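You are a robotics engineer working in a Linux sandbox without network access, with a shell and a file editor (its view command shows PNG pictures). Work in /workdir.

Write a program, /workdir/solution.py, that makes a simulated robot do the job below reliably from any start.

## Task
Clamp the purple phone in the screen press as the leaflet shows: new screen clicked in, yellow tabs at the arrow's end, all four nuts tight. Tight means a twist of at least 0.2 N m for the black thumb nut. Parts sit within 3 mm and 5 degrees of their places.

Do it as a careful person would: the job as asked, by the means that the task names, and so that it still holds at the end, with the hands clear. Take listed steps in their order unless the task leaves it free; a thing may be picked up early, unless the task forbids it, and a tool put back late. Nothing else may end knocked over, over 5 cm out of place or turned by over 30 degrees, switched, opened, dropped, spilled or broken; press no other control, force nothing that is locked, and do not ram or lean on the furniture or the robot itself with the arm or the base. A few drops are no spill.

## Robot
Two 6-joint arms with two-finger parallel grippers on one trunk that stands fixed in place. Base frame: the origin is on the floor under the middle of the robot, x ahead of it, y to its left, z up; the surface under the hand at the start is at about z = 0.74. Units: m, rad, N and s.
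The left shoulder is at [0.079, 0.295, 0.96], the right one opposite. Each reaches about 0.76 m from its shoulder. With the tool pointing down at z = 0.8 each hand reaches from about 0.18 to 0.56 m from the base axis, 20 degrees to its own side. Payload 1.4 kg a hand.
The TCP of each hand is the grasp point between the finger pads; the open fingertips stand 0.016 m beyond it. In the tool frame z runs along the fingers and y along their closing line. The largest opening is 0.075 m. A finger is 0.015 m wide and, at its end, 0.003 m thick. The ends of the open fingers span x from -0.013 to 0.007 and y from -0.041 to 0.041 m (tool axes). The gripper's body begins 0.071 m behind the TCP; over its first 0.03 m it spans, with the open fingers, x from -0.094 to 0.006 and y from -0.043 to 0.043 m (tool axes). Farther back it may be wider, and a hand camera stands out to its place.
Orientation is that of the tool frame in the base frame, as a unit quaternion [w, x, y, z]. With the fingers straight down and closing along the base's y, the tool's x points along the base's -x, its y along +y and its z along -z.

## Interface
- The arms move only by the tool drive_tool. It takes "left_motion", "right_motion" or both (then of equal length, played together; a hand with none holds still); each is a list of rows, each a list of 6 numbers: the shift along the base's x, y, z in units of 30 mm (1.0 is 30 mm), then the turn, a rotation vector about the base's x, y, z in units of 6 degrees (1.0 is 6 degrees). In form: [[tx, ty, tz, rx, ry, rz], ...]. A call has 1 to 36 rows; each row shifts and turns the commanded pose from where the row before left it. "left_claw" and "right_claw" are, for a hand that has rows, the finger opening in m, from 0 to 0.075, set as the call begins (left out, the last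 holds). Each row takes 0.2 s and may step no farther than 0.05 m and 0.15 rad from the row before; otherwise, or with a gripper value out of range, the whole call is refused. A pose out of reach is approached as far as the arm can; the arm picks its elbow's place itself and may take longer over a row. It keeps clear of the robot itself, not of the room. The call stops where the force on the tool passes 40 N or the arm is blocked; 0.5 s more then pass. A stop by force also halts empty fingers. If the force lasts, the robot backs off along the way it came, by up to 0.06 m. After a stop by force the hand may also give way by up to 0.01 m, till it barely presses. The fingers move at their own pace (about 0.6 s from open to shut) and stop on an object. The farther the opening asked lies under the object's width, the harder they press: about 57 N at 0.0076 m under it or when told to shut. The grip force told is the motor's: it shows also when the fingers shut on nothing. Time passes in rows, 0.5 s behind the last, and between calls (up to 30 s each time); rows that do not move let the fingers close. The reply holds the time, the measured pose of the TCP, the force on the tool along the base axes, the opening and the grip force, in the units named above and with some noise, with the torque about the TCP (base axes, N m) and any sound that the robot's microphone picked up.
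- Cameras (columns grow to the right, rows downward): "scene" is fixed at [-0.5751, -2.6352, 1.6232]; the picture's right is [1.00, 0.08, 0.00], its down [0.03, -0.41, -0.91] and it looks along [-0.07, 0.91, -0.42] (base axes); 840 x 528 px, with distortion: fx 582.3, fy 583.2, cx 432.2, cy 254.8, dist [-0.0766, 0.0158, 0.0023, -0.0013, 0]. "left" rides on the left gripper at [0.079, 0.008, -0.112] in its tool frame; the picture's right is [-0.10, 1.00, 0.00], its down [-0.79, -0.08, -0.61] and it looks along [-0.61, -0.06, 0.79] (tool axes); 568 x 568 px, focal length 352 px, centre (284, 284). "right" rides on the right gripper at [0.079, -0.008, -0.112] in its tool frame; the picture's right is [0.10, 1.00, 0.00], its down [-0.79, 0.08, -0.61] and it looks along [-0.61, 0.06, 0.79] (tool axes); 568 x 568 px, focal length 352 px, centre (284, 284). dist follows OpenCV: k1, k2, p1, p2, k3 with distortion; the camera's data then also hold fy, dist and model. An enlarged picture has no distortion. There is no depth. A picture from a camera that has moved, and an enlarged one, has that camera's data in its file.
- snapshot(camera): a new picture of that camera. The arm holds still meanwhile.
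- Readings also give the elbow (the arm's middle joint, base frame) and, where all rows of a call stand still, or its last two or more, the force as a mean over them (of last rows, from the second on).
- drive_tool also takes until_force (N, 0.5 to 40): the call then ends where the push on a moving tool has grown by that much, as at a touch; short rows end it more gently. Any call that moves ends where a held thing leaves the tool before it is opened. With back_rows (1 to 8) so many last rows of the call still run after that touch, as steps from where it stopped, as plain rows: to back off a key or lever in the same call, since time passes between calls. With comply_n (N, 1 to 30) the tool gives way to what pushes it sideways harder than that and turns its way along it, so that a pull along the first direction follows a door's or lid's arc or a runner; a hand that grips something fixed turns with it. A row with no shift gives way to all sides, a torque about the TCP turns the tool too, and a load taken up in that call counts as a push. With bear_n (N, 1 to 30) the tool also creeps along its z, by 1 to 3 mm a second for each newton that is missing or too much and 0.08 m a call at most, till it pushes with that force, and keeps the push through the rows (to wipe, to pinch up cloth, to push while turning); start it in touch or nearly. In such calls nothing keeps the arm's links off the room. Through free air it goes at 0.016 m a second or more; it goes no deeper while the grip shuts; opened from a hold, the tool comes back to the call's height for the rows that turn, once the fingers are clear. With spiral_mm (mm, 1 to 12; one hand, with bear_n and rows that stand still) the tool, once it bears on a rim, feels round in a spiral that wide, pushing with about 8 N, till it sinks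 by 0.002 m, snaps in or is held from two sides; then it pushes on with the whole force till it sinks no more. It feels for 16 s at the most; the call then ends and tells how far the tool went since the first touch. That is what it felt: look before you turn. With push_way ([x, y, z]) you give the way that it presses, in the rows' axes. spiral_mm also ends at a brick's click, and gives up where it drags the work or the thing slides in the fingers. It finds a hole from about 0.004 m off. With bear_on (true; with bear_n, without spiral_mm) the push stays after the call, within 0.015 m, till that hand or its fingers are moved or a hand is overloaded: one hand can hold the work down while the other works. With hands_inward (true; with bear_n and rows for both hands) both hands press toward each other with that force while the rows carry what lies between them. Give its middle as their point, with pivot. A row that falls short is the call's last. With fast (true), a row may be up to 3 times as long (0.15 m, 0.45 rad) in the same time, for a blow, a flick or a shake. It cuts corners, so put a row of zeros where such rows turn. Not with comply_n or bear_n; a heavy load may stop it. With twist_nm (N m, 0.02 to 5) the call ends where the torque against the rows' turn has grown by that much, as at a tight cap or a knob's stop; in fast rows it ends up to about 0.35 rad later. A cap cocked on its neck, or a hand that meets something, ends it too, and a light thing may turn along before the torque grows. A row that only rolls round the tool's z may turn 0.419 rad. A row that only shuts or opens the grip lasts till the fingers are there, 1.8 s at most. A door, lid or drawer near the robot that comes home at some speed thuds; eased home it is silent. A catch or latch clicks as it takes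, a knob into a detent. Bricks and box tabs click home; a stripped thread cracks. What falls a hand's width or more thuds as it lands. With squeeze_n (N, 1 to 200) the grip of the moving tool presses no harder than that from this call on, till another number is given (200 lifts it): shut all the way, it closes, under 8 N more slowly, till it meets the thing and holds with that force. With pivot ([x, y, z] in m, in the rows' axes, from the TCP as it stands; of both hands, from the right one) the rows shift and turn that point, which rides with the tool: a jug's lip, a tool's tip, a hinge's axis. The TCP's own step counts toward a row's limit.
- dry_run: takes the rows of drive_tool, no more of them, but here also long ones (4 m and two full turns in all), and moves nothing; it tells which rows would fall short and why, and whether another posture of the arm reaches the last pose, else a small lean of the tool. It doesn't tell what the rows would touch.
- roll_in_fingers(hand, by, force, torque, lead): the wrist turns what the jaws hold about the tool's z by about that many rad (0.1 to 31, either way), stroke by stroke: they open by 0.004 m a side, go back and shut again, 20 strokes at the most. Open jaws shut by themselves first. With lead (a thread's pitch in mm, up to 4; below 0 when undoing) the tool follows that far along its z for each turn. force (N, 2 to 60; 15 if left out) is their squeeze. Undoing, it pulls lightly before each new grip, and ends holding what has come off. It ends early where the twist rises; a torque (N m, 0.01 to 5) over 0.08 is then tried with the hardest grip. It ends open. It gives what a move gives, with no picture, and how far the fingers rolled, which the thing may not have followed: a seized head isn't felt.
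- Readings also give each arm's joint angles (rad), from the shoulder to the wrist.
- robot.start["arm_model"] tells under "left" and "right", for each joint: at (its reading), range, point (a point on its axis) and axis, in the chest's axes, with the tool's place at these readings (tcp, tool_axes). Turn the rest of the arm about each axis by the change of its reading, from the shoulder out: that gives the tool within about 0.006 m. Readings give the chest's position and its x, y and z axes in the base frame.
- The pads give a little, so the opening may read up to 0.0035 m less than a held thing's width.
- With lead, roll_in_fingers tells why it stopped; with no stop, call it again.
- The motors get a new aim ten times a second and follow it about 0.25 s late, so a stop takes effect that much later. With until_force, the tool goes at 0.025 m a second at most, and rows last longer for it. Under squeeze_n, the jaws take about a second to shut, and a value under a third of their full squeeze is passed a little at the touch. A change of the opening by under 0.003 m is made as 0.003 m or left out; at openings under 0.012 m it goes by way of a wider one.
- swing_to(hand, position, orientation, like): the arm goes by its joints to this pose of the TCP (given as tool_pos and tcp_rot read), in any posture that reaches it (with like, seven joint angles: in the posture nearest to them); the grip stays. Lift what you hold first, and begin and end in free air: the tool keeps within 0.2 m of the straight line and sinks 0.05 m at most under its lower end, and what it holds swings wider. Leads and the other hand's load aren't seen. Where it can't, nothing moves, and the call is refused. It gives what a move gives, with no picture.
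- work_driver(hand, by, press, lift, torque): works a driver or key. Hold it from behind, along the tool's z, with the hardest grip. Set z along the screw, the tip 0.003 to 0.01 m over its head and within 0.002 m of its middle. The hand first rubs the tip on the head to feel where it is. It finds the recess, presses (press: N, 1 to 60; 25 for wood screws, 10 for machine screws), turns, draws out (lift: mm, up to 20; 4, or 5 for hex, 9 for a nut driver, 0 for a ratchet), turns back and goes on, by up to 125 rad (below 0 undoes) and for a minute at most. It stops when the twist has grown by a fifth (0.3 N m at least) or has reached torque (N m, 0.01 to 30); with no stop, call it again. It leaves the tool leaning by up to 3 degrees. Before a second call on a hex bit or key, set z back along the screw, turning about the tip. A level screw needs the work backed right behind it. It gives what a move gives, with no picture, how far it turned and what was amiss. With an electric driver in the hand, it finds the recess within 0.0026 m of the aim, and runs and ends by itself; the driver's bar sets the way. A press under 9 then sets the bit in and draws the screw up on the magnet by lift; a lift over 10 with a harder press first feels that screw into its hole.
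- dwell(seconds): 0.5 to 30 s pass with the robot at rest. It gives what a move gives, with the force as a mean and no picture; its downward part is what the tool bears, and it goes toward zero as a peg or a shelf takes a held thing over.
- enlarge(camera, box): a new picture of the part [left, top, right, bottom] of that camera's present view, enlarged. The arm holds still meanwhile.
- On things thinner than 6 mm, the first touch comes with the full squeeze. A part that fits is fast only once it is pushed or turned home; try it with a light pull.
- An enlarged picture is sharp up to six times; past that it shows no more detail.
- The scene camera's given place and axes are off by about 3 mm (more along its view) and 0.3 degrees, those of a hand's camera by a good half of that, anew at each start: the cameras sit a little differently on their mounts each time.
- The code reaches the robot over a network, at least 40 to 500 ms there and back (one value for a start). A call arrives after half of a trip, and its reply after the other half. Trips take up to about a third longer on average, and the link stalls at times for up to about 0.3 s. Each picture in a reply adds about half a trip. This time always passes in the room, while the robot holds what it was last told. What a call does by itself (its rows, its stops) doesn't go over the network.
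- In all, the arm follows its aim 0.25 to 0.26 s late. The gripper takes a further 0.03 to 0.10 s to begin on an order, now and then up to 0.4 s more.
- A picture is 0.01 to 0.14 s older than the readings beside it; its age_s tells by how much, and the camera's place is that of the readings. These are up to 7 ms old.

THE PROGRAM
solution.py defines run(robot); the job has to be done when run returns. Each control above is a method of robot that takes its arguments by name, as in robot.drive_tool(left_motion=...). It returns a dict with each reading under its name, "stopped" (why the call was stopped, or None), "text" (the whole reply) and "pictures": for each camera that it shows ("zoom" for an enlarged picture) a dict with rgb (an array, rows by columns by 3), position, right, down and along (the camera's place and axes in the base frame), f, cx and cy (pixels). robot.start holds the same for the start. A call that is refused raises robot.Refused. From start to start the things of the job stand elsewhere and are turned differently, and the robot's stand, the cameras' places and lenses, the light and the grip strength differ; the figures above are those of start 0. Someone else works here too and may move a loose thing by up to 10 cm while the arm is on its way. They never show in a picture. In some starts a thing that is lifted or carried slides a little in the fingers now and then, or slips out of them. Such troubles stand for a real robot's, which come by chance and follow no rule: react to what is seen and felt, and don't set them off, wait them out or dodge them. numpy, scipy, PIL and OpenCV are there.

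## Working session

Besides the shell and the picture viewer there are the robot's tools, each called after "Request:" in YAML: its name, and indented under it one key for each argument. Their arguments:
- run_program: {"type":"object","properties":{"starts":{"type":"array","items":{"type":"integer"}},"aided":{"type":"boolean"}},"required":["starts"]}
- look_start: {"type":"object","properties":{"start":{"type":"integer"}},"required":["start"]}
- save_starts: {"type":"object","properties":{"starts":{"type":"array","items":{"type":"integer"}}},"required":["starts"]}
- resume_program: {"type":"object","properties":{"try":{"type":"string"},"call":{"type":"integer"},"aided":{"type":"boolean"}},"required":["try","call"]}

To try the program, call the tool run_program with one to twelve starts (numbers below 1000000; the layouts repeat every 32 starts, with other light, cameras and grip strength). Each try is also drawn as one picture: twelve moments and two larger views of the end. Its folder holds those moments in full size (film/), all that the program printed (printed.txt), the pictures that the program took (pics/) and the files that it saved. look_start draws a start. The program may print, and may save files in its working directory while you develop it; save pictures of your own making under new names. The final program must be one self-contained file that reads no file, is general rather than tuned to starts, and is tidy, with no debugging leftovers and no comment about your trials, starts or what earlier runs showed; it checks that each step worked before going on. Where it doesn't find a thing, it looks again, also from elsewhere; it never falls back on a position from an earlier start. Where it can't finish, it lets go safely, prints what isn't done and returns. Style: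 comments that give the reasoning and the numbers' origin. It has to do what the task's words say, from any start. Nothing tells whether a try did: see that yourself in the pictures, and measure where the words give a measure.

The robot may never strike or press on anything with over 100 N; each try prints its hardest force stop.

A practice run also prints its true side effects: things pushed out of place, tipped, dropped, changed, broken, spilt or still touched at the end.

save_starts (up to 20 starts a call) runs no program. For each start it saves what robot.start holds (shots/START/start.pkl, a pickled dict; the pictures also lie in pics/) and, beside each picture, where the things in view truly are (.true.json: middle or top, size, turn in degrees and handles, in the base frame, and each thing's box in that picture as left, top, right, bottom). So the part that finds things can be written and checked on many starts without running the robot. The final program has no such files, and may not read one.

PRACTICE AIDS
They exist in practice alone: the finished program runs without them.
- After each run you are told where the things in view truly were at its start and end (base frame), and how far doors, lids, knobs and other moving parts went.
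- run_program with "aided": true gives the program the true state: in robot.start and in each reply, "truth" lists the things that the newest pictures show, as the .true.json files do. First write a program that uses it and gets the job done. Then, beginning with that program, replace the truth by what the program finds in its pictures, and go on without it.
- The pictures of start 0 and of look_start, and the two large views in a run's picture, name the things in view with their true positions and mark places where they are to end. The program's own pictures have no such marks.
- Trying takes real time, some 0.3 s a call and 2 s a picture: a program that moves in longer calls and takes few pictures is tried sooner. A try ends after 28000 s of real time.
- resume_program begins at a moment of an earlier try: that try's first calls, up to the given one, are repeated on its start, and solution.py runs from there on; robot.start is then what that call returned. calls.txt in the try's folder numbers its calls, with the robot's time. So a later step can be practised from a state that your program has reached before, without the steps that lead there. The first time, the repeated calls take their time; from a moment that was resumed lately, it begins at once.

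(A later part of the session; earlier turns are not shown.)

```bash
cd /workdir/dev; cat src/30_vision* src/40_arm*
```

```text
# ---------------------------------------------------------------- fitting shapes to a picture

def nominal_mount(hand):
    """The hand camera in the tool frame (x right, y down, z along its view), from the robot's data."""
    s = SIDE[hand]
    mount = shift(0.079, 0.0078 * s, -0.1123)
    mount[:3, :3] = Rotation.from_matrix([[-0.0973 * s, -0.7870, -0.6092],
                                          [0.9953, -0.0769 * s, -0.0595 * s],
                                          [0.0, -0.6120, 0.7908]]).as_matrix()
    return mount


def soft(x):
    return 0.5 + 0.5 * np.tanh(x)


def membership(rgb, colour):
    """How far (0 to 1) white-balanced pixels have the colour; ratios, so that shade doesn't count."""
    r, g, b = rgb[..., 0], rgb[..., 1], rgb[..., 2]
    level = np.maximum(np.maximum(r, g), b) + 12
    if colour == "blue":
        return soft(((b - np.maximum(r, 0.5 * (r + g))) / level - 0.25) / 0.15) * soft((b - g) / level / 0.1 + 0.5)
    if colour == "red":
        return soft(((r - np.maximum(g, b)) / level - 0.25) / 0.15)
    if colour == "yellow":
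        return soft(((np.minimum(r, g) - b) / level - 0.27) / 0.12)
    if colour == "unpurple":
        return -membership(rgb, "purple")
    if colour == "purple":
        return soft(((np.minimum(r, b) - g) / level - 0.06) / 0.06)
    green = soft(((g - 0.5 * (r + b)) / level - 0.09) / 0.06) * soft((g - r) / level / 0.05 - 1)
    if colour == "green":
        return green
    if colour == "grey":
        return 1 - green
    if colour == "steel":
        return np.log(rgb.min(-1) + 8) / 1.5
    brightness = np.log(rgb.mean(-1) + 8) / 1.5
    if colour == "tab":
        # Glare on the glass bleaches the yellow, but leaves it lighter than the black round it.
        return brightness + membership(rgb, "yellow")
    if colour == "silver":
        # The plate is a few per cent bluer than the white rests.
        return brightness + 4 * np.clip((b - g) / level, -0.1, 0.07)
    return -brightness


class Body:
    """A shape at a pose."""

    def __init__(self, kind, pose, pieces=None):
        self.kind, self.pose = kind, pose
        self.pieces = pieces or SHAPES[kind]
        self.support = 0.0   # share of the visible outline that the last fit found
        self.samples = 0
        self.ends_known = kind not in TWO_WAY
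        self.on = None       # the body that it is seated on

    @property
    def merit(self):
        """Above zero where the last fit found the body: half of its outline, and enough of that."""
        return self.support - 0.5 if self.samples >= 12 else -1.0


class View:
    """One hand-camera picture, with the tool pose it is believed to be taken from."""

    def __init__(self, picture, tool, mount, fingers, gain=(1.0, 1.0, 1.0)):
        self.rgb = picture["rgb"].astype(np.float32) * np.float32(gain)
        self.f = picture["f"]
        self.centre = np.array([picture["cx"], picture["cy"]]) - 0.5
        self.size = np.array(self.rgb.shape[1::-1])
        self.tool, self.mount, self.fingers = tool, mount, fingers[:-1]

    @property
    def camera(self):
        return self.tool @ self.mount

    def project(self, points):
        local = apply(inv(self.camera), points)
        return self.centre + self.f * local[..., :2] / np.maximum(local[..., 2:], 0.005)

    def rays(self, pixels):
        local = np.concatenate([(pixels - self.centre) / self.f, np.ones_like(pixels[..., :1])], -1)
        return local @ self.camera[:3, :3].T

    def on_level(self, pixels, z):
        rays, eye = self.rays(np.asarray(pixels, float)), self.camera[:3, 3]
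        return eye + rays * ((z - eye[2]) / np.minimum(rays[..., 2:], -1e-3))

    def sees(self, pixels, border=0):
        return np.all((pixels >= border) & (pixels < self.size - 1 - border), axis=-1)

    def silhouette(self, pieces, pose):
        mask = np.zeros(self.rgb.shape[:2], np.uint8)
        for piece in pieces:
            if not piece.mark:
                hull = cv2.convexHull(np.clip(self.project(apply(pose, piece.points)), -9e3, 9e3).astype(np.float32))
                cv2.fillConvexPoly(mask, (hull * 8).astype(np.int32), 1, shift=3)
        return mask


def ray_entry(planes, eye, rays, margin=0.0):
    """Where (in units of the rays) they enter a convex solid, or infinity where they miss it."""
    along = rays @ planes[:, :3].T
    along = np.where(np.abs(along) < 1e-12, 1e-12, along)
    t = -(planes[:, :3] @ eye + planes[:, 3] - margin) / along
    enter, leave = np.where(along < 0, t, -9e9).max(1), np.where(along > 0, t, 9e9).min(1)
    return np.where((enter < leave) & (leave > 0), enter, np.inf)


def outline(view, body, scene, spacing=5.0):
    """Points (body frame) on the body's visible outlines, their outward picture normals and pieces."""
    eye = view.camera[:3, 3]
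    points, normals, owners = [], [], []
    for index, piece in enumerate(body.pieces):
        world = apply(body.pose, piece.points)
        if piece.colour is None or apply(inv(view.camera), world)[:, 2].min() < 0.02:
            continue
        sight = eye - world[0]
        if piece.mark and piece.mark * sight @ body.pose[:3, 2] < 0.2 * norm(sight):
            continue
        pixels = view.project(world)
        order = cv2.convexHull(pixels.astype(np.float32), returnPoints=False)[:, 0]
        order = np.r_[order, order[0]]
        sides = np.diff(pixels[order], axis=0)
        lengths = np.maximum(np.hypot(*sides.T), 1e-6)
        ends = np.r_[0, np.cumsum(lengths)]
        at = np.arange(0.5, ends[-1] / spacing) * spacing
        side = np.clip(np.searchsorted(ends, at) - 1, 0, len(sides) - 1)
        part = ((at - ends[side]) / lengths[side])[:, None]
        points.append(piece.points[order[side]] * (1 - part) + piece.points[order[side + 1]] * part)
        normals.append(sides[side][:, ::-1] * [1, -1] / lengths[side, None])
        owners.append(np.full(len(at), index))
    if not points:
        return np.zeros((0, 3)), np.zeros((0, 2)), np.zeros(0, int)
    points, normals, owners = np.vstack(points), np.vstack(normals), np.concatenate(owners)
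    world = apply(body.pose, points)
    pixels = view.project(world)
    keep = view.sees(pixels, 4)
    points, normals, owners, world, pixels = (a[keep] for a in (points, normals, owners, world, pixels))
    colours = np.array([piece.colour or "" for piece in body.pieces])[owners]
    solid = np.array([not piece.mark for piece in body.pieces])[owners]
    beside = view.rays(pixels + 2 * normals)
    keep = np.ones(len(points), bool)
    others = [other for other in scene if other is not body]
    if body.kind != "fingers":
        others.append(Body("fingers", view.tool, view.fingers))
    for other in [body] + others:
        back = inv(other.pose)
        local_eye, sight, past = apply(back, eye), (world - eye) @ back[:3, :3].T, beside @ back[:3, :3].T
        # Things that are known less exactly than the body's own pieces hide a little more.
        margin = 0.0 if other is body else 0.8 * MM
        for index, piece in enumerate(other.pieces):
            if piece.mark or not may_overlap(view, other, piece, pixels):
                continue
            foreign = ~((other is body) & (owners == index))
            keep &= ~(foreign & (ray_entry(piece.planes, local_eye, sight, margin) < 0.995))
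            alike = foreign & solid & (colours == piece.colour)
            if alike.any():
                keep &= ~(alike & np.isfinite(ray_entry(piece.planes, local_eye, past, margin)))
    return points[keep], normals[keep], owners[keep]


def may_overlap(view, body, piece, pixels):
    if not len(pixels):
        return False
    corners = view.project(apply(body.pose, piece.points))
    return np.all(corners.min(0) < pixels.max(0) + 20) and np.all(corners.max(0) > pixels.min(0) - 20)


def find_edges(view, pixels, normals, colours, reach):
    """For each outline point, the offset (px) to the edge where its colour ends, and the edge's strength."""
    steps = np.arange(-reach - 4, reach + 4.1, 0.5)
    profile = 0
    for aside in (-1.2, 0, 1.2):
        grid = (pixels + aside * normals[:, ::-1] * [1, -1])[:, None] + steps[:, None] * normals[:, None]
        profile = profile + cv2.remap(view.rgb, grid.astype(np.float32), None, cv2.INTER_LINEAR,
                                      borderMode=cv2.BORDER_REPLICATE) / 3
    inside = np.zeros(profile.shape[:2])
    for colour in set(colours):
        inside[colours == colour] = membership(profile[colours == colour], colour)
    drop = -gaussian_filter1d(inside, 1.6, axis=1, order=1, mode="nearest") * 5
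    score = drop * (1 - 0.5 * (steps / reach) ** 2) * (np.abs(steps) <= reach)
    best = np.clip(score.argmax(1), 8, len(steps) - 9)
    rows = np.arange(len(best))[:, None]
    # Ratios shift an edge towards its darker side; the plain colour step close by has no such bias.
    near = best[:, None] + np.arange(-3, 4)
    change = profile[rows[:, 0], best + 4] - profile[rows[:, 0], best - 4]
    slope = np.einsum("nkc,nc->nk", gaussian_filter1d(profile, 1.4, axis=1, order=1)[rows, near], change)
    peak = np.clip(slope.argmax(1), 1, 5)
    left, mid, right = (slope[rows[:, 0], peak + k] for k in (-1, 0, 1))
    fine = np.clip(0.5 * (left - right) / np.minimum(left - 2 * mid + right, -1e-6), -1, 1)
    return steps[best] + 0.5 * (peak - 3 + fine), drop[rows[:, 0], best]


def measure(view, body, scene, reach):
    points, normals, owners = outline(view, body, scene)
    if len(points) < 6:
        return None
    pixels = view.project(apply(body.pose, points))
    offsets, strength = find_edges(view, pixels, normals, np.array([body.pieces[i].colour for i in owners]), reach)
    return points, normals, pixels + offsets[:, None] * normals, np.clip((strength - 0.03) / 0.08, 0, 1), owners


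def residuals(view, body, found):
    """Distances (px) of the outline from the found edges, and how they change with each point's place."""
    points, normals, targets = found[:3]
    world = apply(body.pose, points)
    local = apply(inv(view.camera), world)
    gradient = np.c_[normals, -(normals * local[:, :2]).sum(1) / local[:, 2]] * view.f / local[:, 2:]
    return ((view.project(world) - targets) * normals).sum(1), gradient @ view.camera[:3, :3].T, world


def spread(*sigmas):
    return np.diag(np.concatenate(sigmas) ** 2)


def fit(view, bodies, covariance, scene=(), reaches=(10, 5, 2.5), guesses=None):
    """Move the bodies and the tool till the outlines lie on the picture's edges.

    covariance is the prior for their steps (the tool's last); the posterior is returned.
    guesses gives some bodies a pose to start the search from."""
    scene = list(bodies) + [other for other in scene if other not in bodies]
    prior, size = np.linalg.inv(covariance), len(covariance)
    first = [body.pose for body in bodies] + [view.tool]
    for body in bodies:
        body.pose = (guesses or {}).get(body, body.pose)
    for reach in reaches:
        found = [measure(view, body, scene, reach) for body in bodies]
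        for scale in (0.6 * reach, 0.4 * reach, 0.3 * reach, 0.25 * reach):
            now = [body.pose for body in bodies] + [view.tool]
            matrix = prior.copy()
            vector = -prior @ np.concatenate([between(a, b) for a, b in zip(first, now)])
            for k, (body, edges) in enumerate(zip(bodies, found)):
                if edges is None:
                    continue
                error, gradient, world = residuals(view, body, edges)
                jacobian = np.zeros((len(error), size))
                jacobian[:, 6 * k:6 * k + 6] = np.c_[gradient, np.cross(world - body.pose[:3, 3], gradient)]
                jacobian[:, -6:] = -np.c_[gradient, np.cross(world - view.tool[:3, 3], gradient)]
                # Neighbouring points share their errors, so each counts as if it were good to 1 px only.
                weight = edges[3] / (1 + (error / scale) ** 2) ** 2 / max(1.0, scale)
                matrix += jacobian.T @ (weight[:, None] * jacobian)
                vector -= jacobian.T @ (weight * error)
            step = np.linalg.solve(matrix, vector).reshape(-1, 6)
            for body, change in zip(bodies, step):
                body.pose = moved(body.pose, change)
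            view.tool = moved(view.tool, step[-1])
    for body, edges in zip(bodies, found):
        body.samples, body.support = 0, 0.0
        if edges is not None:
            close = np.abs(residuals(view, body, edges)[0]) < max(1.0, view.f / 700)
            body.samples, body.support = len(close), float(np.mean(close * edges[3]))
    return np.linalg.inv(matrix)


# ---------------------------------------------------------------- the arms

class Trouble(Exception):
    """A step did not work."""


class Lost(Trouble):
    """A thing is not where the map has it."""

    def __init__(self, body):
        super().__init__(f"lost sight of the {body.kind}")
        self.body = body


class Ears:
    """The robot, listened to at every call: the screen snaps as it goes home and pops if it comes out."""

    def __init__(self, robot):
        self.robot, self.start, self.clicked = robot, robot.start, False

    def __getattr__(self, control):
        def call(**arguments):
            try:
                reply = getattr(self.robot, control)(**arguments)
            except self.robot.Refused as refusal:
                raise Trouble(f"{control} was refused: {refusal}") from refusal
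            for sound in re.findall("snap|pop", " ".join(re.findall("heard:.*", reply["text"]))):
                self.clicked = sound == "snap"
            return reply
        return call


# What parts the true tool pose from the read one, as one sigma each: joint offsets, bending per N m
# at three joints, the stand's place; then what changes with every move: joint play and a remainder.
ERROR_SIGMA = np.r_[np.array([1, 1.5, 1.5, 3, 3, 3]) * DEG, np.full(3, 0.1 * DEG), np.full(3, 2 * MM),
                    np.full(6, 0.12 * DEG), np.full(3, 0.3 * MM)]
PASSING = slice(12, 21)
OPEN = 0.075
PAD_GIVE = 0.4 * MM   # a held thing is about this much wider than the opening reads
TOUCH = 8.0           # N; after a shake, friction alone shows as up to 4 N upward
# Joint friction holds the arm up to 0.25 degrees (wrist: 0.4) off its aim; a fading shake frees it.
SHAKE = np.array([0.3, 0.3, -0.3, 0.85, 0.85, 1.0]) * DEG


class Arm:
    """One arm. Poses given to its moves are true ones; the error model turns them into aims."""

    def __init__(self, robot, hand, world):
        self.robot, self.hand, self.world = robot, hand, world
        self.reply = robot.start
        self.aim = self.reading
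        self.errors = np.zeros(len(ERROR_SIGMA))
        self.mount = nominal_mount(hand)
        self.calibrated = False
        self.gain = np.ones(3)
        self.held = None      # the body in the fingers
        self.in_hand = None   # its pose in the tool frame
        self.hold_seen = False
        self.hold_width = 0.0
        world.enter(self, ERROR_SIGMA)

    @property
    def reading(self):
        w, x, y, z = self.reply[self.hand + "_tcp_rot"]
        pose = shift(*self.reply[self.hand + "_tool_pos"])
        pose[:3, :3] = Rotation.from_quat([x, y, z, w]).as_matrix()
        return pose

    @property
    def width(self):
        return self.reply[self.hand + "_grip_width"]

    @property
    def tool(self):
        return self.truly(self.reading)

    def bending(self, q, errors):
        bend = errors[:6] + errors[12:18]
        bend[1:4] += errors[6:9] * gravity_torques(self.hand, q)
        return bend

    def truly(self, reading, errors=None):
        errors = self.errors if errors is None else errors
        q = inverse(self.hand, reading)
        return (shift(*(errors[9:12] + errors[18:])) @ forward(self.hand, q + self.bending(q, errors))
                @ inv(forward(self.hand, q)) @ reading)

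    def joints_for(self, pose):
        q = inverse(self.hand, shift(*-(self.errors[9:12] + self.errors[18:])) @ pose)
        return q - self.bending(q, self.errors)

    def aim_for(self, pose):
        """The reading that goes with a true pose; beyond reach, with the nearest pose on the stretched arm."""
        q = self.joints_for(pose)
        return forward(self.hand, q + max(0.0, STRETCHED + 0.1 - q[2]) * np.array([0, -0.49, 1, -0.51, 0, 0]))

    def room_at(self, pose):
        q = self.joints_for(pose)
        return room(q) if pose[0, 3] > 0.42 else min(room(q), 0.025 + 6 * stand_gap(forward(self.hand, q)))

    def sensitivity(self):
        """How the true tool pose changes with each error."""
        reading = self.reading
        tool = self.truly(reading)
        return np.array([between(tool, self.truly(reading, self.errors + 1e-5 * unit)) / 1e-5
                         for unit in np.eye(len(self.errors))]).T

    def drive(self, aims, opening=None, **options):
        """Send the aim through these read poses; false if the robot stopped or fell short."""
        rows, last = [], self.aim
        for aim in aims:
            step = between(last, aim)
            count = int(max(norm(step[:3]) / 0.045, norm(step[3:]) / 0.14)) + 1
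            rows += [np.r_[step[:3] / 0.03, step[3:] / (6 * DEG)] / count] * count
            last = aim
        # Rows count to two decimals, so what is rounded off one is carried over to the next.
        rows = np.diff(np.cumsum(rows, axis=0).round(2), axis=0, prepend=0).round(2).tolist()
        if opening is not None:
            options[self.hand + "_claw"] = float(np.clip(opening, 0, OPEN))
        start, complete = self.aim, True
        for first in range(0, len(rows), 36):
            self.reply = self.robot.drive_tool(**{self.hand + "_motion": rows[first:first + 36]}, **options)
            if self.reply["stopped"] or "short by" in self.reply["text"]:
                complete = False
                break
        # After a stop the robot has put its aim to where the tool is.
        self.aim = last if complete else self.reading
        self.world.forget(self, 0.0 if max(norm(between(start, aim)) for aim in aims) > 0.05 else 0.7)
        if self.held:
            self.held.pose = self.tool @ self.in_hand
            if self.width < self.hold_width - 0.005 or "left the tool" in (self.reply["stopped"] or ""):
                body, self.held = self.held, None
                raise Lost(body)
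        return complete

    def line(self, pose, pace=0.02):
        """Aims along the straight line to a true pose, one for each pace (m) or 0.1 rad."""
        start = self.truly(self.aim)
        step = between(start, pose)
        count = int(max(norm(step[:3]) / pace, norm(step[3:]) / 0.1)) + 1
        return [self.aim_for(moved(start, step * k / count)) for k in range(1, count + 1)]

    def shaken(self, aims, strength=1.5):
        """The aims with a fading shake on them, which ends at the last one."""
        aims = aims + aims[-1:] * max(5, 10 - len(aims))
        fade = np.minimum(1, np.arange(len(aims), 0, -1) / 10) * (-1) ** np.arange(len(aims))
        return [forward(self.hand, inverse(self.hand, aim) + SHAKE * strength * k)
                for aim, k in zip(aims, fade)] + aims[-1:]

    def glide(self, pose, pace=0.02, opening=None):
        return self.drive(self.line(pose, pace), opening)

    def settle(self, pose, within=0.6 * MM):
        """Bring the tool to a pose in free air, taking out friction and the sag under a load.
        False if something holds it up."""
        for attempt in range(10):
            self.drive(self.shaken(self.line(pose, 0.01)))
            if self.reply["stopped"] or self.reply[self.hand + "_force"][2] > TOUCH:
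                return False
            error = between(self.aim, self.reading)
            off = norm(error[:2]) + 0.25 * abs(error[2]) + 0.03 * norm(error[3:])
            # Each attempt ends up to a millimetre off by chance, so a small error is hardly fed back.
            self.aim = moved(self.aim, (0.25 if off < 2.5 * MM else 0.75) * error)
            if off < within * (1 + attempt / 5):
                break
        return True

    def bear_down(self, aims, force, **options):
        """Go through the aims while the tool sinks, truly plumb, till it bears with this force."""
        way = between(self.aim_for(self.tool), self.aim_for(raised(self.tool, -0.01)))[:3]
        self.drive(aims, bear_n=force, push_way=[float(v) for v in way / norm(way)], **options)
        self.aim = self.reading

    def within_reach(self, pose, most=28 * DEG, load=np.eye(4)):
        """The pose (of the tool, or of a load in it), leaned outward as far as it takes to reach it."""
        outward = pose[:3, 3] - swivel_axis(self.hand)
        axis = np.cross(outward, UP) / norm(outward[:2])
        tried = [moved(pose, np.r_[0, 0, 0, axis * angle]) for angle in np.linspace(0, most, 15)]
        return max(tried, key=lambda lean: min(self.room_at(lean @ inv(load)), 0.02))

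    def require(self, complete):
        """A move through free air may fall short a little, but nothing should stop it."""
        if not complete and self.reply["stopped"]:
            raise Trouble(f"the {self.hand} arm was stopped: {self.reply['stopped']}")

    def grip(self, opening, force=None, rows=2):
        self.drive([self.aim] * rows, opening, **({} if force is None else {"squeeze_n": force}))

    def view_of(self, picture, wide=True):
        if wide:
            self.gain = white_balance(picture["rgb"], self.gain)
        fingers = hand_shape(round(self.width + (PAD_GIVE if self.held else 0), 4))
        return View(picture, self.tool, self.mount, fingers, self.gain)

    def look(self, at=None, radius=None):
        """A picture; enlarged to the ball round a point, if one is given."""
        if at is None:
            return self.view_of(self.robot.snapshot(camera=self.hand)["pictures"][self.hand])
        wide = self.robot.start["pictures"][self.hand]
        size = wide["rgb"].shape[0]
        local = apply(inv(self.tool @ self.mount), at)
        half = int(np.clip(wide["f"] * radius / local[2], size / 10, size / 2))
        u, v = np.clip([wide["cx"], wide["cy"]] + wide["f"] * local[:2] / local[2], half, size - half).astype(int)
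        box = [int(u - half), int(v - half), int(u + half), int(v + half)]
        return self.view_of(self.robot.enlarge(camera=self.hand, box=box)["pictures"]["zoom"], wide=False)
```

```bash
cd /workdir/dev; cat src/50_world* src/55_find* src/57_map*
```

```text
# ---------------------------------------------------------------- the map

FIXED = np.full(6, 1e-6)


def lever(rider, body):
    """The matrix that takes a small step of the body to that of a thing fixed on it."""
    matrix = np.eye(6)
    matrix[:3, 3:] = np.cross(rider.pose[:3, 3] - body.pose[:3, 3], np.eye(3))
    return matrix


class World:
    """The bodies and both arms' errors, estimated together (a Kalman filter): the same level things,
    seen from many postures, tell how far each arm truly is from its readings."""

    def __init__(self):
        self.bodies = []
        self.slots = {}
        self.covariance = np.zeros((0, 0))

    def enter(self, thing, sigma, on=None):
        """Take a thing in, or forget what was known of it beyond sigma. On another body, it rides with that."""
        if thing not in self.slots:
            self.slots[thing] = np.arange(len(sigma)) + len(self.covariance)
            self.covariance = np.pad(self.covariance, (0, len(sigma)))
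        slot = self.slots[thing]
        link = np.zeros((len(slot), len(self.covariance)))
        if on:
            link[:, self.slots[on]] = lever(thing, on)
        self.covariance[slot, :] = link @ self.covariance
        self.covariance[:, slot] = self.covariance @ link.T
        self.covariance[slot, slot] += np.square(sigma)
        if isinstance(thing, Body):
            thing.on = on
            self.bodies += [thing] * (thing not in self.bodies)

    def blur(self, body, sigma):
        """The body, and what rides on it, may have moved by about sigma."""
        link = np.zeros((len(self.covariance), 6))
        for other in [body] + self.riders(body):
            link[self.slots[other]] = lever(other, body) * sigma
        self.covariance += link @ link.T

    def move(self, body, change):
        for other in [body] + self.riders(body):
            other.pose = change @ other.pose

    def riders(self, body):
        return [other for other in self.bodies if other.on is body]

    def forget(self, arm, kept):
        """A move has shaken the joints' play anew."""
        slot = self.slots[arm][PASSING]
        arm.errors[PASSING] *= kept
        self.covariance[slot, :] *= kept
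        self.covariance[:, slot] *= kept
        self.covariance[slot, slot] += (1 - kept ** 2) * ERROR_SIGMA[PASSING] ** 2

    def of_kind(self, kind):
        return [body for body in self.bodies if body.kind == kind]

    def selection(self, arm, bodies):
        """The matrix that takes the filter's state to steps of the bodies and of the tool."""
        matrix = np.zeros((6 * len(bodies) + 6, len(self.covariance)))
        for k, body in enumerate(bodies):
            matrix[6 * k + np.arange(6), self.slots[body]] = 1
        matrix[-6:, self.slots[arm]] = arm.sensitivity()
        return matrix

    def tool_covariance(self, arm):
        matrix = self.selection(arm, [])
        return matrix @ self.covariance @ matrix.T

    def observe(self, arm, view, bodies, reaches=(10, 5, 2.5), guesses=None):
        """Fit the bodies to a picture just taken and learn from those that are really there."""
        while bodies:
            view.tool = arm.tool
            before = [body.pose for body in bodies] + [view.tool]
            matrix = self.selection(arm, bodies)
            prior = matrix @ self.covariance @ matrix.T + 1e-11 * np.eye(len(matrix))
            posterior = fit(view, bodies, prior, self.bodies, reaches, guesses)
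            step = np.concatenate([between(a, b) for a, b in zip(before, [body.pose for body in bodies] + [view.tool])])
            for body, pose in zip(bodies, before):
                body.pose = pose
            worst = min(bodies, key=lambda body: body.merit)
            if worst.merit < 0:
                bodies = [body for body in bodies if body is not worst]
                continue
            gain = np.linalg.solve(prior, matrix @ self.covariance).T
            self.covariance = self.covariance - gain @ (prior - posterior) @ gain.T
            self.covariance = (self.covariance + self.covariance.T) / 2
            change = gain @ step
            for thing, slot in self.slots.items():
                if isinstance(thing, Arm):
                    thing.errors += change[slot]
                else:
                    thing.pose = moved(thing.pose, change[slot])
            break
        view.tool = arm.tool
        if arm.held:
            arm.held.pose = view.tool @ arm.in_hand
        return bodies


# ---------------------------------------------------------------- finding things anywhere in a picture

MAT = np.array([112.0, 157.0, 140.0])   # the green mat's colour where the rests come out neutral
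REST_TOP, RAIL_TOP = 5.0, 12.0
# For each kind: the colour of its patch, and the height (mm) at which it lies at first.
LOOKS = {"base": ("red", 0), "phone": ("purple", RAIL_TOP), "screen": ("dark", RAIL_TOP), "pad": ("yellow", RAIL_TOP),
         "bar": ("red", RAIL_TOP), "stop": ("blue", 0), "plate": ("silver", RAIL_TOP)}


def white_balance(rgb, last):
    """Gains that give the mat its known colour; past 1.8 it is only the mat in the hand's shadow."""
    mat = membership(rgb.astype(np.float32), "green") > 0.7
    gain = MAT / np.median(rgb[mat], axis=0) if mat.sum() > 8000 else last
    return gain if gain.mean() < 1.8 else last


def work_area(view):
    """Pixels that show the table within the arms' reach and are clear of the hand."""
    grid = np.stack(np.meshgrid(*map(np.arange, view.size)), -1)
    ground = view.on_level(grid, TABLE)
    hand = cv2.dilate(view.silhouette(view.fingers, view.tool), np.ones((3, 3)), iterations=int(view.f / 90))
    return (ground[..., 0] > 0.13) & (ground[..., 0] < 0.76) & (np.abs(ground[..., 1]) < 0.72) & (hand == 0)


def patches(view, colour, area, thinnest=1):
    """The filled patches of a colour, as masks, without spurs thinner than so many pixels."""
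    smooth = cv2.GaussianBlur(view.rgb, (0, 0), 1.2 if colour == "silver" else 0.7)
    top, tint = smooth.max(-1), (smooth[..., 2] - smooth[..., 1]) / (smooth.max(-1) + 12)
    if colour == "silver":
        masks = [(tint > least) & (tint < 0.15) & (top > 150) for least in (0.005, 0.02, 0.035)]
    elif colour == "dark":
        # Shadows are nearly as dark, so several limits are tried; those on the mat are a little green.
        masks = [(top < most) & (top - smooth.min(-1) < 30) for most in (32, 42, 56, 75, 105)]
        masks.append(masks[-1] & (membership(smooth, "green") < 0.5))
    else:
        masks = [membership(smooth, colour) > 0.5]
    for mask in masks:
        mask = cv2.morphologyEx((mask & area).astype(np.uint8), cv2.MORPH_CLOSE, np.ones((3, 3)),
                                iterations=3 if colour in ("purple", "red") else 1)
        mask = cv2.morphologyEx(mask, cv2.MORPH_OPEN, np.ones((thinnest, thinnest)))
        for contour in cv2.findContours(mask, cv2.RETR_EXTERNAL, cv2.CHAIN_APPROX_SIMPLE)[0]:
            if colour != "blue":
                contour = cv2.convexHull(contour)
            if cv2.contourArea(contour) > 120:
                patch = cv2.drawContours(np.zeros_like(mask), [contour], -1, 1, -1)
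                # Only the phone is a ring of its colour; inside it are a dark and a pale part.
                if colour == "purple" or mask[patch > 0].mean() > 0.75:
                    yield patch


def middle(mask):
    moments = cv2.moments(mask, True)
    return np.array([moments["m10"], moments["m01"]]) / max(moments["m00"], 1)


def lay_on(view, patch, pieces, pose):
    """Slide a pose along the table till its silhouette lies on the patch; gives their overlap too."""
    z = apply(pose, pieces[0].points)[:, 2].mean()
    aim = view.on_level(middle(patch), z)
    pose = shift(*(aim - apply(pose, pieces[0].points).mean(0))) @ pose
    mask = view.silhouette(pieces, pose)
    if mask.any():
        pose = shift(*(aim - view.on_level(middle(mask), z))) @ pose
        mask = view.silhouette(pieces, pose)
    return cv2.countNonZero(mask & patch) / cv2.countNonZero(mask | patch), pose


def yellow_end(view, body):
    """How yellow the place of the body's tab or arrow is, less the place it would have if turned round."""
    mark = next(piece for piece in body.pieces if piece.mark and piece.colour in ("yellow", "tab"))
    inner = mark.points.mean(0) + 0.4 * (mark.points - mark.points.mean(0))
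    shades = []
    for pose in (body.pose, body.pose @ rot_z(np.pi)):
        pixels = view.project(apply(pose, inner))
        u, v = np.rint(pixels[view.sees(pixels)]).astype(int).T
        shades.append(membership(view.rgb[v, u], "yellow").sum() / len(inner))
    return shades[0] - shades[1]


def detect(view, kind, tool_covariance, area, astray=False, attitude=np.eye(4)):
    """Bodies of a kind that the picture shows, placed as seen from the tool's believed pose.
    One that has gone astray may lean, and lie anywhere from the mat up to the top of the stack."""
    colour = LOOKS[kind][0]
    levels = TABLE + np.array([0, 12, 25, 40, 55] if astray else [LOOKS[kind][1]]) * MM
    doubt = np.r_[0.02, 0.02, 0.008 if astray else 0.001, np.array([8, 8, 15] if astray else [0.3, 0.3, 15]) * DEG]
    pieces = SHAPES[kind][:3 if kind == "stop" else 1]
    length = np.ptp(pieces[0].points, axis=0).max()
    tool, found = view.tool, []
    if kind in ("screen", "plate") and not astray:
        # The open phone is dark inside and has a pale frame.
        for patch in patches(view, "purple", area):
            area = area & (patch == 0) if patch.sum() > 1500 else area
    for patch in patches(view, colour, area):
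        rim = view.on_level(cv2.findContours(patch, cv2.RETR_EXTERNAL, cv2.CHAIN_APPROX_SIMPLE)[0][0][:, 0],
                            levels[0] + 0.01)
        _, sides, angle = cv2.minAreaRect((rim[:, :2] / MM).astype(np.float32))
        if not 0.75 < max(sides) * MM / length < 1.6:
            continue
        along = (angle + 90 * (sides[1] > sides[0])) * DEG
        turns = np.arange(0, 360, 10) if kind == "stop" else (-8, -4, 0, 4, 8)
        tried = sorted((lay_on(view, patch, pieces, flat(0, 0, z, along + turn * DEG) @ grounded(kind, attitude))
                        for turn, z in product(turns, levels)), key=lambda item: -item[0])
        # A stop seen from its back looks much like one turned round, so both ways are fitted.
        tried = tried[:1] + [item for item in tried if item[1][:3, 1] @ tried[0][1][:3, 1] < -0.8][:1]
        fitted = []
        for overlap, pose in tried:
            if overlap > 0.62:
                body = Body(kind, pose)
                covariance = spread(doubt, np.zeros(6))
                covariance[6:, 6:] = tool_covariance + 1e-10 * np.eye(6)
                fit(view, [body], covariance, reaches=(12, 8, 5, 3, 2.5)[not astray:])
                body.pose, view.tool = tool @ inv(view.tool) @ body.pose, tool
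                fitted.append(body)
        body = max(fitted, key=lambda body: body.merit, default=None)
        if body is None or body.merit < 0.1 or any(norm((body.pose - old.pose)[:2, 3]) < 0.015 for old in found):
            continue
        shape = view.silhouette(pieces, body.pose)
        if area[shape > 0].mean() < 0.85 or not view.sees(view.project(apply(body.pose, pieces[0].points)), -8).all():
            continue
        if kind in ("base", "phone", "screen"):
            vote = yellow_end(view, body)
            body.ends_known = abs(vote) > 0.4
            body.pose = body.pose @ rot_z(np.pi * (vote < 0))
        found.append(body)
    return found


def dark_spots(view, ground=TABLE):
    """Dark patches of a nut's size (17 by 26 to 29 by 31 mm across the line of sight), with their places."""
    eye, found = view.camera[:3, 3], []
    thinnest = int(view.f * 0.002 / (eye[2] - TABLE)) * 2 + 1
    for patch in patches(view, "dark", work_area(view), thinnest):
        place = view.on_level(middle(patch), ground + 0.01)
        rays = view.rays(cv2.findContours(patch, cv2.RETR_EXTERNAL, cv2.CHAIN_APPROX_SIMPLE)[0][0][:, 0])
        rim = rays / np.linalg.norm(rays, axis=1, keepdims=True) * norm(place - eye)
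        across = np.linalg.svd([place - eye])[2][1:]
        sides = cv2.minAreaRect((rim @ across.T / MM).astype(np.float32))[1]
        fresh = all(cv2.countNonZero(patch ^ old) > 0.1 * cv2.countNonZero(old) for old in found)
        if min(sides) > 13 and 22 < max(sides) < 38 and fresh:
            found.append(patch)
            yield place, patch


def adjust_nut(view, pose, scene, leeway):
    """A nut fitted from this pose, from which it may lean by about leeway degrees."""
    nut, tool = Body("nut", pose), view.tool
    sigma = np.array([5, 5, 2.5]) * MM, np.array([1, 1, 0.1 if leeway < 2 else 1]) * leeway * DEG
    fit(view, [nut], spread(*sigma, FIXED), scene, np.array([5, 3, 2]) * view.f / 500)
    view.tool = tool
    return nut


def fit_nut(view, patch, scene, ground=TABLE + REST_TOP / 2 * MM):
    """The nut that explains a dark patch best; upright unless another way fits clearly better. It may lie
    upright, upside down, on its rim, or leaning. Its apparent size tells the mat from a rest."""
    ways = [(0, 0), (180, 0)] + list(product((25, 45, 68, 90), range(0, 360, 20)))
    laid = [lay_on(view, patch, SHAPES["nut"][:2], grounded("nut", rot_z(heading * DEG) @ rot_y(tilt * DEG), ground))
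            for tilt, heading in ways]
    fitted = []
    for index, (_, pose) in enumerate(laid[:2] + sorted(laid[2:], key=lambda item: -item[0])[:4]):
        nut = adjust_nut(view, pose, scene, 1 if index < 2 else 12)
        if index < 2 or tilt_of(nut.pose) > 12 * DEG:
            fitted.append((nut.merit + (0.08 if index == 0 else 0), nut))
    return max(fitted, key=lambda item: item[0])[1]


# A thing that lies level on a known surface: its place and turn are open, the rest is all but known.
LYING = np.r_[0.05, 0.05, 0.3 * MM, np.array([0.15, 0.15, 20]) * DEG]
# The same for a thing that has just been found again, lying squarely or leaning on something.
SQUARE = np.r_[np.array([3, 3, 0.5]) * MM, np.array([0.3, 0.3, 4]) * DEG]
LEANING = np.r_[np.array([4, 4, 4]) * MM, np.array([5, 5, 5]) * DEG]
# What a stray thing may lie on: mat, rest, rails, base, bed, stops, plate, bars.
SURFACES = TABLE + np.array([0, REST_TOP, RAIL_TOP, PLATE_TOP, BED_TOP, 30, 42, 49, 59]) * MM
SINGLE = ("base", "phone", "screen", "pad")
# Sightings nearer than this (m) are of the same thing; the bars lie only 55 mm apart.
SAME = {"bar": 0.027, "stop": 0.04}


def levelled(pose, height):
    return flat(pose[0, 3], pose[1, 3], TABLE + height * MM, yaw_of(pose))


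def turned_like(seen, pose):
    """Where a picture doesn't tell the two ends apart, they are taken to lie as in pose."""
    return seen.pose @ rot_z(np.pi * (not seen.ends_known and seen.pose[:3, 0] @ pose[:3, 0] < 0))


def register(world, arm, view, kinds):
    """Put what a survey picture shows of these kinds on the map, or improve what is on it."""
    view.tool = arm.tool
    area, guesses = work_area(view), {}
    for kind in kinds:
        for seen in detect(view, kind, world.tool_covariance(arm), area):
            known = [body for body in world.of_kind(kind) if norm((body.pose - seen.pose)[:2, 3]) < SAME.get(kind, 0.06)
                     and turned_like(seen, body.pose)[:3, 0] @ body.pose[:3, 0] > 0.9]
            if not known and (seen.ends_known or kind in TWO_WAY):
                known = [Body(kind, levelled(seen.pose, LOOKS[kind][1]))]
                world.enter(known[0], LYING)
            if known and not known[0].on:
                guesses[known[0]] = turned_like(seen, known[0].pose)
    return world.observe(arm, view, list(guesses), (4, 3, 2.5), guesses)


def register_nuts(world, view):
    """Put the dark spots that could be nuts on the map; how each one lies is seen later, from close by."""
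    seen = []
    for place, patch in dark_spots(view):
        known = [body for body in world.of_kind("nut") if norm(body.pose[:2, 3] - place[:2]) < 0.02]
        nut = known[0] if known else Body("nut", flat(*place[:2], TABLE, 0))
        others = [solid for body in world.bodies if body.kind != "nut" for solid in solids(body.pieces, body.pose)]
        if nut in seen or gap(solids(nut.pieces, raised(nut.pose, 0.005)), others, 0.001) < -0.006:
            continue
        if not known:
            world.enter(nut, LYING)
        nut.support = fit_nut(view, patch, world.bodies).support
        seen.append(nut)
    return seen


def strays(world, view, kind, tool_covariance):
    """What a picture shows of a kind beyond the things on the map, each with the attitude it is nearest to."""
    if kind == "nut":
        found = [(fit_nut(view, patch, world.bodies), None) for _, patch in dark_spots(view)]
    else:
        found = [(body, rot_y(tip * DEG)) for tip in ((0, 90, -90) if kind == "stop" else (0,))
                 for body in detect(view, kind, tool_covariance, work_area(view), kind != "base", rot_y(tip * DEG))]
    for body, attitude in found:
        shape = view.silhouette(body.pieces, body.pose) > 0
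        if (body.ends_known or kind in TWO_WAY) and shape.any() and all(
                view.silhouette(other.pieces, other.pose)[shape].mean() < 0.6 for other in world.of_kind(kind)):
            yield body, attitude


def explanations(view, body, attitude):
    """One picture leaves open how far off a thing is. These are the poses along its line of sight at which
    it would lie squarely on some surface, and lastly the leaning one that was seen."""
    pose = body.pose
    if attitude is not None:
        pose = flat(*pose[:3, 3], np.arctan2(-pose[0, 1], pose[1, 1])) @ attitude
    centre, eye = apply(body.pose, body.pieces[0].points).mean(0), view.camera[:3, 3]
    for level in SURFACES[:1] if body.kind == "base" else SURFACES:
        lying = grounded(body.kind, pose, level)
        now = apply(lying, body.pieces[0].points).mean(0)
        yield shift(*(eye + (centre - eye) * (now[2] - eye[2]) / (centre[2] - eye[2]) - now)) @ lying, SQUARE
    yield body.pose, LEANING


def agreement(views, body, sigma, scene):
    """Fit a body to several pictures in turn; gives the share of its outline that all of them then bear out."""
    covariance, found, sought = spread(sigma), 0.0, 20.0
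    for last, (view, tool_covariance) in product((False, True), views):
        prior, tool = spread(FIXED, FIXED), view.tool
        prior[:6, :6] += 0.0 if last else covariance
        prior[6:, 6:] += tool_covariance
        posterior = fit(view, [body], prior, scene, (2.5,) if last else (6, 3, 2.5))
        view.tool = tool
        if last:
            found, sought = found + body.support * body.samples, sought + body.samples
        else:
            covariance = posterior[:6, :6] + spread(sigma / 4)
    return found / sought


def relocate(world, views, kind):
    """Enter the one stray thing of a kind that the pictures agree on best, if there is any."""
    tried = []
    for view, tool_covariance in views:
        for seen, attitude in strays(world, view, kind, tool_covariance):
            for pose, sigma in explanations(view, seen, attitude):
                body = Body(kind, pose)
                near = [item for item in views if item[0].sees(item[0].project(pose[:3, 3]))]
                tried.append((agreement(near, body, sigma, world.bodies) - 0.04 * (sigma is LEANING), body, sigma))
    score, body, sigma = max(tried, key=lambda item: item[0], default=(0.0, None, None))
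    if score > 0.55:
        world.enter(body, sigma)
    return score > 0.55


def light_behind_fingers(view):
    """Whether the black fingertips stand out all round."""
    tips = view.silhouette(view.fingers[::4], view.tool)
    hand = cv2.dilate(view.silhouette(view.fingers, view.tool), np.ones((3, 3)), iterations=6)
    behind = cv2.dilate(tips, np.ones((3, 3)), iterations=25) > hand
    return np.mean(view.rgb[behind].mean(-1) < 105) < 0.02


def near_edge(view):
    """x of the table's near edge; where the mat fills the picture to its top, it is a little nearer still."""
    rows, columns = np.nonzero((membership(view.rgb, "green") > 0.8) & (view.rgb[..., 1] > 110))
    x = np.percentile(view.on_level(np.c_[columns, rows], TABLE)[:, 0], 1)
    return x - (0.035 if np.mean(rows < 5) > 0.005 else 0.005)
```

```bash
cd /workdir/dev; cat src/60_plan*
```

```text
# ---------------------------------------------------------------- choosing grips

# For each kind: the squeeze (N), the fingertips' height over its underside (mm), and the ways across it as
# (turn of the tool, width, x of the middle, farthest offset along it). The phone and the screen overhang
# what they lie on, so the tips may pass a little under them. Foam squashes, so the pad is held lightly.
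GRIPS = {"stop": (30, 11.0, [(90, 21.4, -4.8, 10), (0, 68.0, -4.8, 0)]),
         "phone": (35, -0.5, [(0, 58.0, 0, 40)]),
         "screen": (15, -0.7, [(0, 54.1, 0, 40)]),
         "pad": (6, 0.5, [(0, 56.0, 0, 40)]),
         "plate": (50, 1.5, [(0, 57.0, 0, 40)]),
         "bar": (35, 1.5, [(0, 19.8, 0, 30)]),
         "nut": (25, 7.0, [])}
TIP_HALF_WIDTH = 5.0
ALIKE = np.repeat([0.03, 18 * DEG], 3)
LONGEST_STROKE = 200 * DEG
TAKE_SPARE, PUT_SPARE = 0.014, 0.007   # how much wider than a thing the jaws stand


class Grasp:
    """A tool pose in a body's frame. Jaws that come down askew (approach) turn the thing as they shut."""

    def __init__(self, pose, width, cost, approach=None):
        self.pose, self.width, self.cost = pose, width, cost
        self.approach = pose if approach is None else approach
        self.before = round(min(OPEN, width + TAKE_SPARE), 4) if approach is None else OPEN
        self.after = round(min(OPEN, width + PUT_SPARE), 4)


@lru_cache(maxsize=None)
def side_grasps(kind):
    low, ways = GRIPS[kind][1:]
    found, body = [], solids(SHAPES[kind], np.eye(4))
    for (turn, width, centre, farthest), pitch, lean, skew in product(ways, range(-20, 51, 10), (0, -4, 4),
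                                                                     (0, -10, 10, -20, 20)):
        height = low + TIP_HALF_WIDTH * abs(np.sin(pitch * DEG)) + width / 4 * abs(np.sin(lean * DEG))
        tool = pointing(0, pitch * DEG, lean * DEG) @ shift(z=-FINGERTIP * MM)
        askew = rot_z(skew * DEG) @ tool
        if skew and (kind == "stop" or gap(solids(hand_shape(OPEN), raised(askew, height * MM)), body, 0.01) < 0.002):
            continue
        for flip, offset in product((0, 180), [k for k in (0, -5, 5, -10, 10, -20, 20, -30, 30, -40, 40) if abs(k) <= farthest]):
            place = shift(centre * MM) @ rot_z((turn + flip) * DEG) @ shift(offset * MM, 0, height * MM)
            cost = abs(pitch) / 15 + abs(offset) / 20 + abs(lean) + abs(skew) / 5 + 1.5 * (width > 65)
            found.append(Grasp(place @ tool, width * MM, cost, place @ askew if skew else None))
    return sorted(found, key=lambda grasp: grasp.cost)


def round_grasp(kind, turn, pitch, cost=0.0):
    """Across a nut's head or a stop's length, from any side, with the tips 5 to 7 mm past the middle.
    The pads' middle is 2 mm off the TCP."""
    middle, width = (shift(z=(NUT_HEAD + NUT_TOP) / 2 * MM), 0.025) if kind == "nut" else (shift(-0.003, 0, 0.013), 0.068)
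    past = GRIPS["nut"][1] - 2 * abs(np.sin(pitch))
    return Grasp(middle @ pointing(turn, pitch) @ shift(2 * MM, 0, (past - FINGERTIP) * MM), width, cost)


def tipped(kind, pose):
    return tilt_of(pose) > {"nut": 10 * DEG, "stop": 45 * DEG}.get(kind, np.pi)


def grasps(kind, pose):
    """The ways to hold a thing that lies at this pose, the plainest first."""
    if kind != "nut" and not tipped(kind, pose):
        return side_grasps(kind)
    # A leaning nut is held by the level line across its head.
    turns = np.array([0, np.pi]) + (np.arctan2(-pose[2, 1], -pose[2, 0]) if kind == "nut" else 0)
    if kind == "nut" and not 10 * DEG < tilt_of(pose) < 170 * DEG:
        turns = np.arange(0, 360, 15) * DEG
    found = []
    for turn, pitch in product(turns, np.arange(-180, 180, 5) * DEG):
        slant = np.pi - tilt_of(pose @ pointing(turn, pitch))
        if slant < 50 * DEG:
            found.append(round_grasp(kind, turn, pitch, (abs(pitch) + slant) / (30 * DEG)))
    return sorted(found, key=lambda grasp: grasp.cost)


def headroom(arm, pose, lift):
    """Joint room at a pose and on the way straight up from it; the very top may be all but out of reach."""
    return min(arm.room_at(pose), arm.room_at(raised(pose, lift)) + 0.02)


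def clearance(pose, opening, obstacles, enough=0.006):
    """Room round the hand. It is lifted by 4 mm, so that what the tips stand just above doesn't count."""
    hand = solids(hand_shape(opening), raised(pose, 0.004))
    return min(gap(hand, obstacles, enough), min(solid[2][2] for solid in hand[6::-1] + hand[-2:]) - TABLE)


def strain(arm, pose, opening, lift, obstacles):
    """What it costs to have the hand at this pose; infinite where it can't be there."""
    joints = headroom(arm, pose, lift)
    if joints < 0.025:
        return np.inf
    space = clearance(pose, opening, obstacles)
    if space < 0.002:
        return np.inf
    return max(0.0, 0.11 - joints) * 30 + max(0.0, 0.005 - space) / MM * 0.6


class FreeSpace:
    """Where the mat has been seen bare, on a 5 mm grid."""

    XS, YS = np.arange(0.15, 0.6, 0.005), np.arange(-0.35, 0.55, 0.005)

    def __init__(self):
        self.points = np.stack(np.meshgrid(self.XS, self.YS, [TABLE], indexing="ij"), -1)[:, :, 0]
        self.bare = np.zeros(self.points.shape[:2], bool)

    def add(self, view):
        pixels = view.project(self.points)
        shown = view.sees(pixels)
        u, v = np.rint(pixels[shown]).astype(int).T
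        self.bare[shown] |= membership(view.rgb[v, u], "green") > 0.5

    def distances(self, bodies):
        """For each cell, how far it is from anything but bare mat."""
        free = cv2.morphologyEx(self.bare.astype(np.uint8), cv2.MORPH_CLOSE, np.ones((2, 2)))
        for body in bodies:
            for corners, *_ in solids(body.pieces, body.pose):
                cells = (corners[:, 1::-1] - [self.YS[0], self.XS[0]]) / 0.005
                cv2.fillConvexPoly(free, cv2.convexHull(np.rint(cells).astype(np.int32)), 0)
        return cv2.distanceTransform(np.pad(free, 1), cv2.DIST_L2, 5)[1:-1, 1:-1] * 0.005

    def spots(self, kind, bodies, attitude=np.eye(4)):
        """(cost, pose) for places on the bare mat where a thing of this kind could lie so, the best first."""
        distances = self.distances(bodies)
        corners = apply(attitude, np.vstack([piece.points for piece in SHAPES[kind]]))
        rim = corners[ConvexHull(corners[:, :2]).vertices]
        rim = np.vstack([rim + (np.roll(rim, 1, 0) - rim) * part for part in (0, 0.25, 0.5, 0.75)])
        footprint = np.unique(np.vstack([rim * part for part in (0, 0.33, 0.66, 1)]).round(3), axis=0)
        places = self.points[8:72:3, 36:150:3].reshape(-1, 3)
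        found = []
        for yaw in np.arange(0, 360, 15) * DEG:
            cells = (places[:, None, :2] + apply(rot_z(yaw), footprint)[:, :2] - [self.XS[0], self.YS[0]]) / 0.005
            cells = np.clip(np.rint(cells).astype(int), 0, np.array(distances.shape) - 1)
            space = distances[cells[..., 0], cells[..., 1]].min(1)
            # Room round the thing counts most, then a place that both arms reach with ease.
            costs = np.maximum(0.0, 0.04 - space) * 60 + np.hypot(places[:, 0] - 0.34, places[:, 1] - 0.08) * 4
            found += [(costs[k], flat(*places[k, :2], TABLE - corners[:, 2].min(), yaw) @ attitude)
                      for k in np.flatnonzero(space > 0.012)]
        return sorted(found, key=lambda spot: spot[0])[:1500]


class Way:
    """One carry as planned: by which arm, with which grasp and to which of the targets."""

    def __init__(self, cost=np.inf, arm=None, grasp=None, index=None, target=None):
        self.cost, self.arm, self.grasp, self.index, self.target = cost, arm, grasp, index, target


class Planner:
    """Plans carries of one kind of thing among given obstacles. Targets are (cost, pose), cheapest first.
    Tool poses like those that have failed cost extra."""

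    def __init__(self, arms, kind, obstacles, failed=()):
        self.arms, self.kind, self.obstacles, self.failed, self.known = arms, kind, obstacles, failed, {}

    def strain(self, arm, pose, opening, lift):
        key = (arm.hand, opening, lift, np.rint(pose * 2e3).astype(int).tobytes())
            alike = sum(norm(between(pose, other) / ALIKE) < 1 for other in self.failed)
            self.known[key] = strain(arm, pose, opening, lift, self.obstacles) + 1.5 * alike

    def taking(self, arm, grasp, pose):
        return grasp.cost + self.strain(arm, pose @ grasp.approach, grasp.before, 0.015)

    def direct(self, start, targets, lift, limit=np.inf):
        best = Way(limit)
        for grasp, arm in product(grasps(self.kind, start), self.arms if targets else []):
            if grasp.cost + targets[0][0] >= best.cost:
                break
            taking = self.taking(arm, grasp, start)
            for index, (cost, target) in enumerate(targets):
                if taking + cost >= best.cost:
                    break
                cost += taking + self.strain(arm, target @ grasp.pose, grasp.after, lift)
                if cost < best.cost:
                    best = Way(cost, arm, grasp, index, target)
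        return best

    def endings(self, start, targets, lift, count=6):
        """The cheapest few (cost, arm, grasp) that serve at a target."""
        found = []
        for grasp, arm in product(grasps(self.kind, start), self.arms):
            if len(found) == count and grasp.cost >= found[-1][0]:
                break
            cost = min(cost + self.strain(arm, target @ grasp.pose, grasp.after, lift) for cost, target in targets)
            if np.isfinite(cost) and grasp.approach is grasp.pose:
                found = sorted(found + [(cost + grasp.cost, arm, grasp)], key=lambda item: item[0])[:count]
        return found

    def relayed(self, start, spots, targets, lift, limit=np.inf):
        """The first of two carries: to a spot from which the thing can be brought to a target."""
        endings, priced = self.endings(spots[0][1], targets, lift) if spots else [], []
        for cost, spot in spots if endings else []:
            cost += min(ending - grasp.cost + self.taking(arm, grasp, spot) for ending, arm, grasp in endings)
            if cost < limit:
                priced.append((cost, spot))
            if len(priced) == 250:
                break
        return self.direct(start, sorted(priced, key=lambda spot: spot[0]), 0.015, limit)


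class Stroke:
    """How a hand works a nut: with this grasp it turns from the yaw first down to last (nut's frame)."""

    def __init__(self, arm, grasp, first, last):
        self.arm, self.grasp, self.first, self.last = arm, grasp, first, last


def best_stroke(arms, seat, obstacles):
    """The longest stroke round a stud. Far ones are reached only with the hand pitched, which shortens it."""
    best, best_worth, step = None, 0.0, 5 * DEG
    for pitch, arm in product((0, 10, -10, 20, -20, 30, 35, 40, 45, 50), arms):
        grasp = round_grasp("nut", 0.0, pitch * DEG)
        if LONGEST_STROKE - abs(pitch) * DEG <= best_worth:
            break
        # Counted from the yaw at which the roll joint is farthest out of its range.
        yaws = np.arctan2(*(swivel_axis(arm.hand) - seat[:3, 3])[1::-1]) - yaw_of(seat) + np.arange(72) * step
        poses = [seat @ rot_z(yaw) @ grasp.pose for yaw in yaws]
        free = [headroom(arm, pose, 0.018) > 0.05 and clearance(pose, grasp.before, obstacles) > 0.005
                for pose in poses]
        edges = np.flatnonzero(np.diff(np.r_[0, free, 0])).reshape(-1, 2)
        for low, high in yaws[edges - [0, 1]]:
            length = min(high - low, LONGEST_STROKE)
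            if length - abs(pitch) * DEG * min(1, length / np.pi) > best_worth:
                best_worth = length - abs(pitch) * DEG * min(1, length / np.pi)
                best = Stroke(arm, grasp, (high + low + length) / 2, (high + low - length) / 2)
    return best
```

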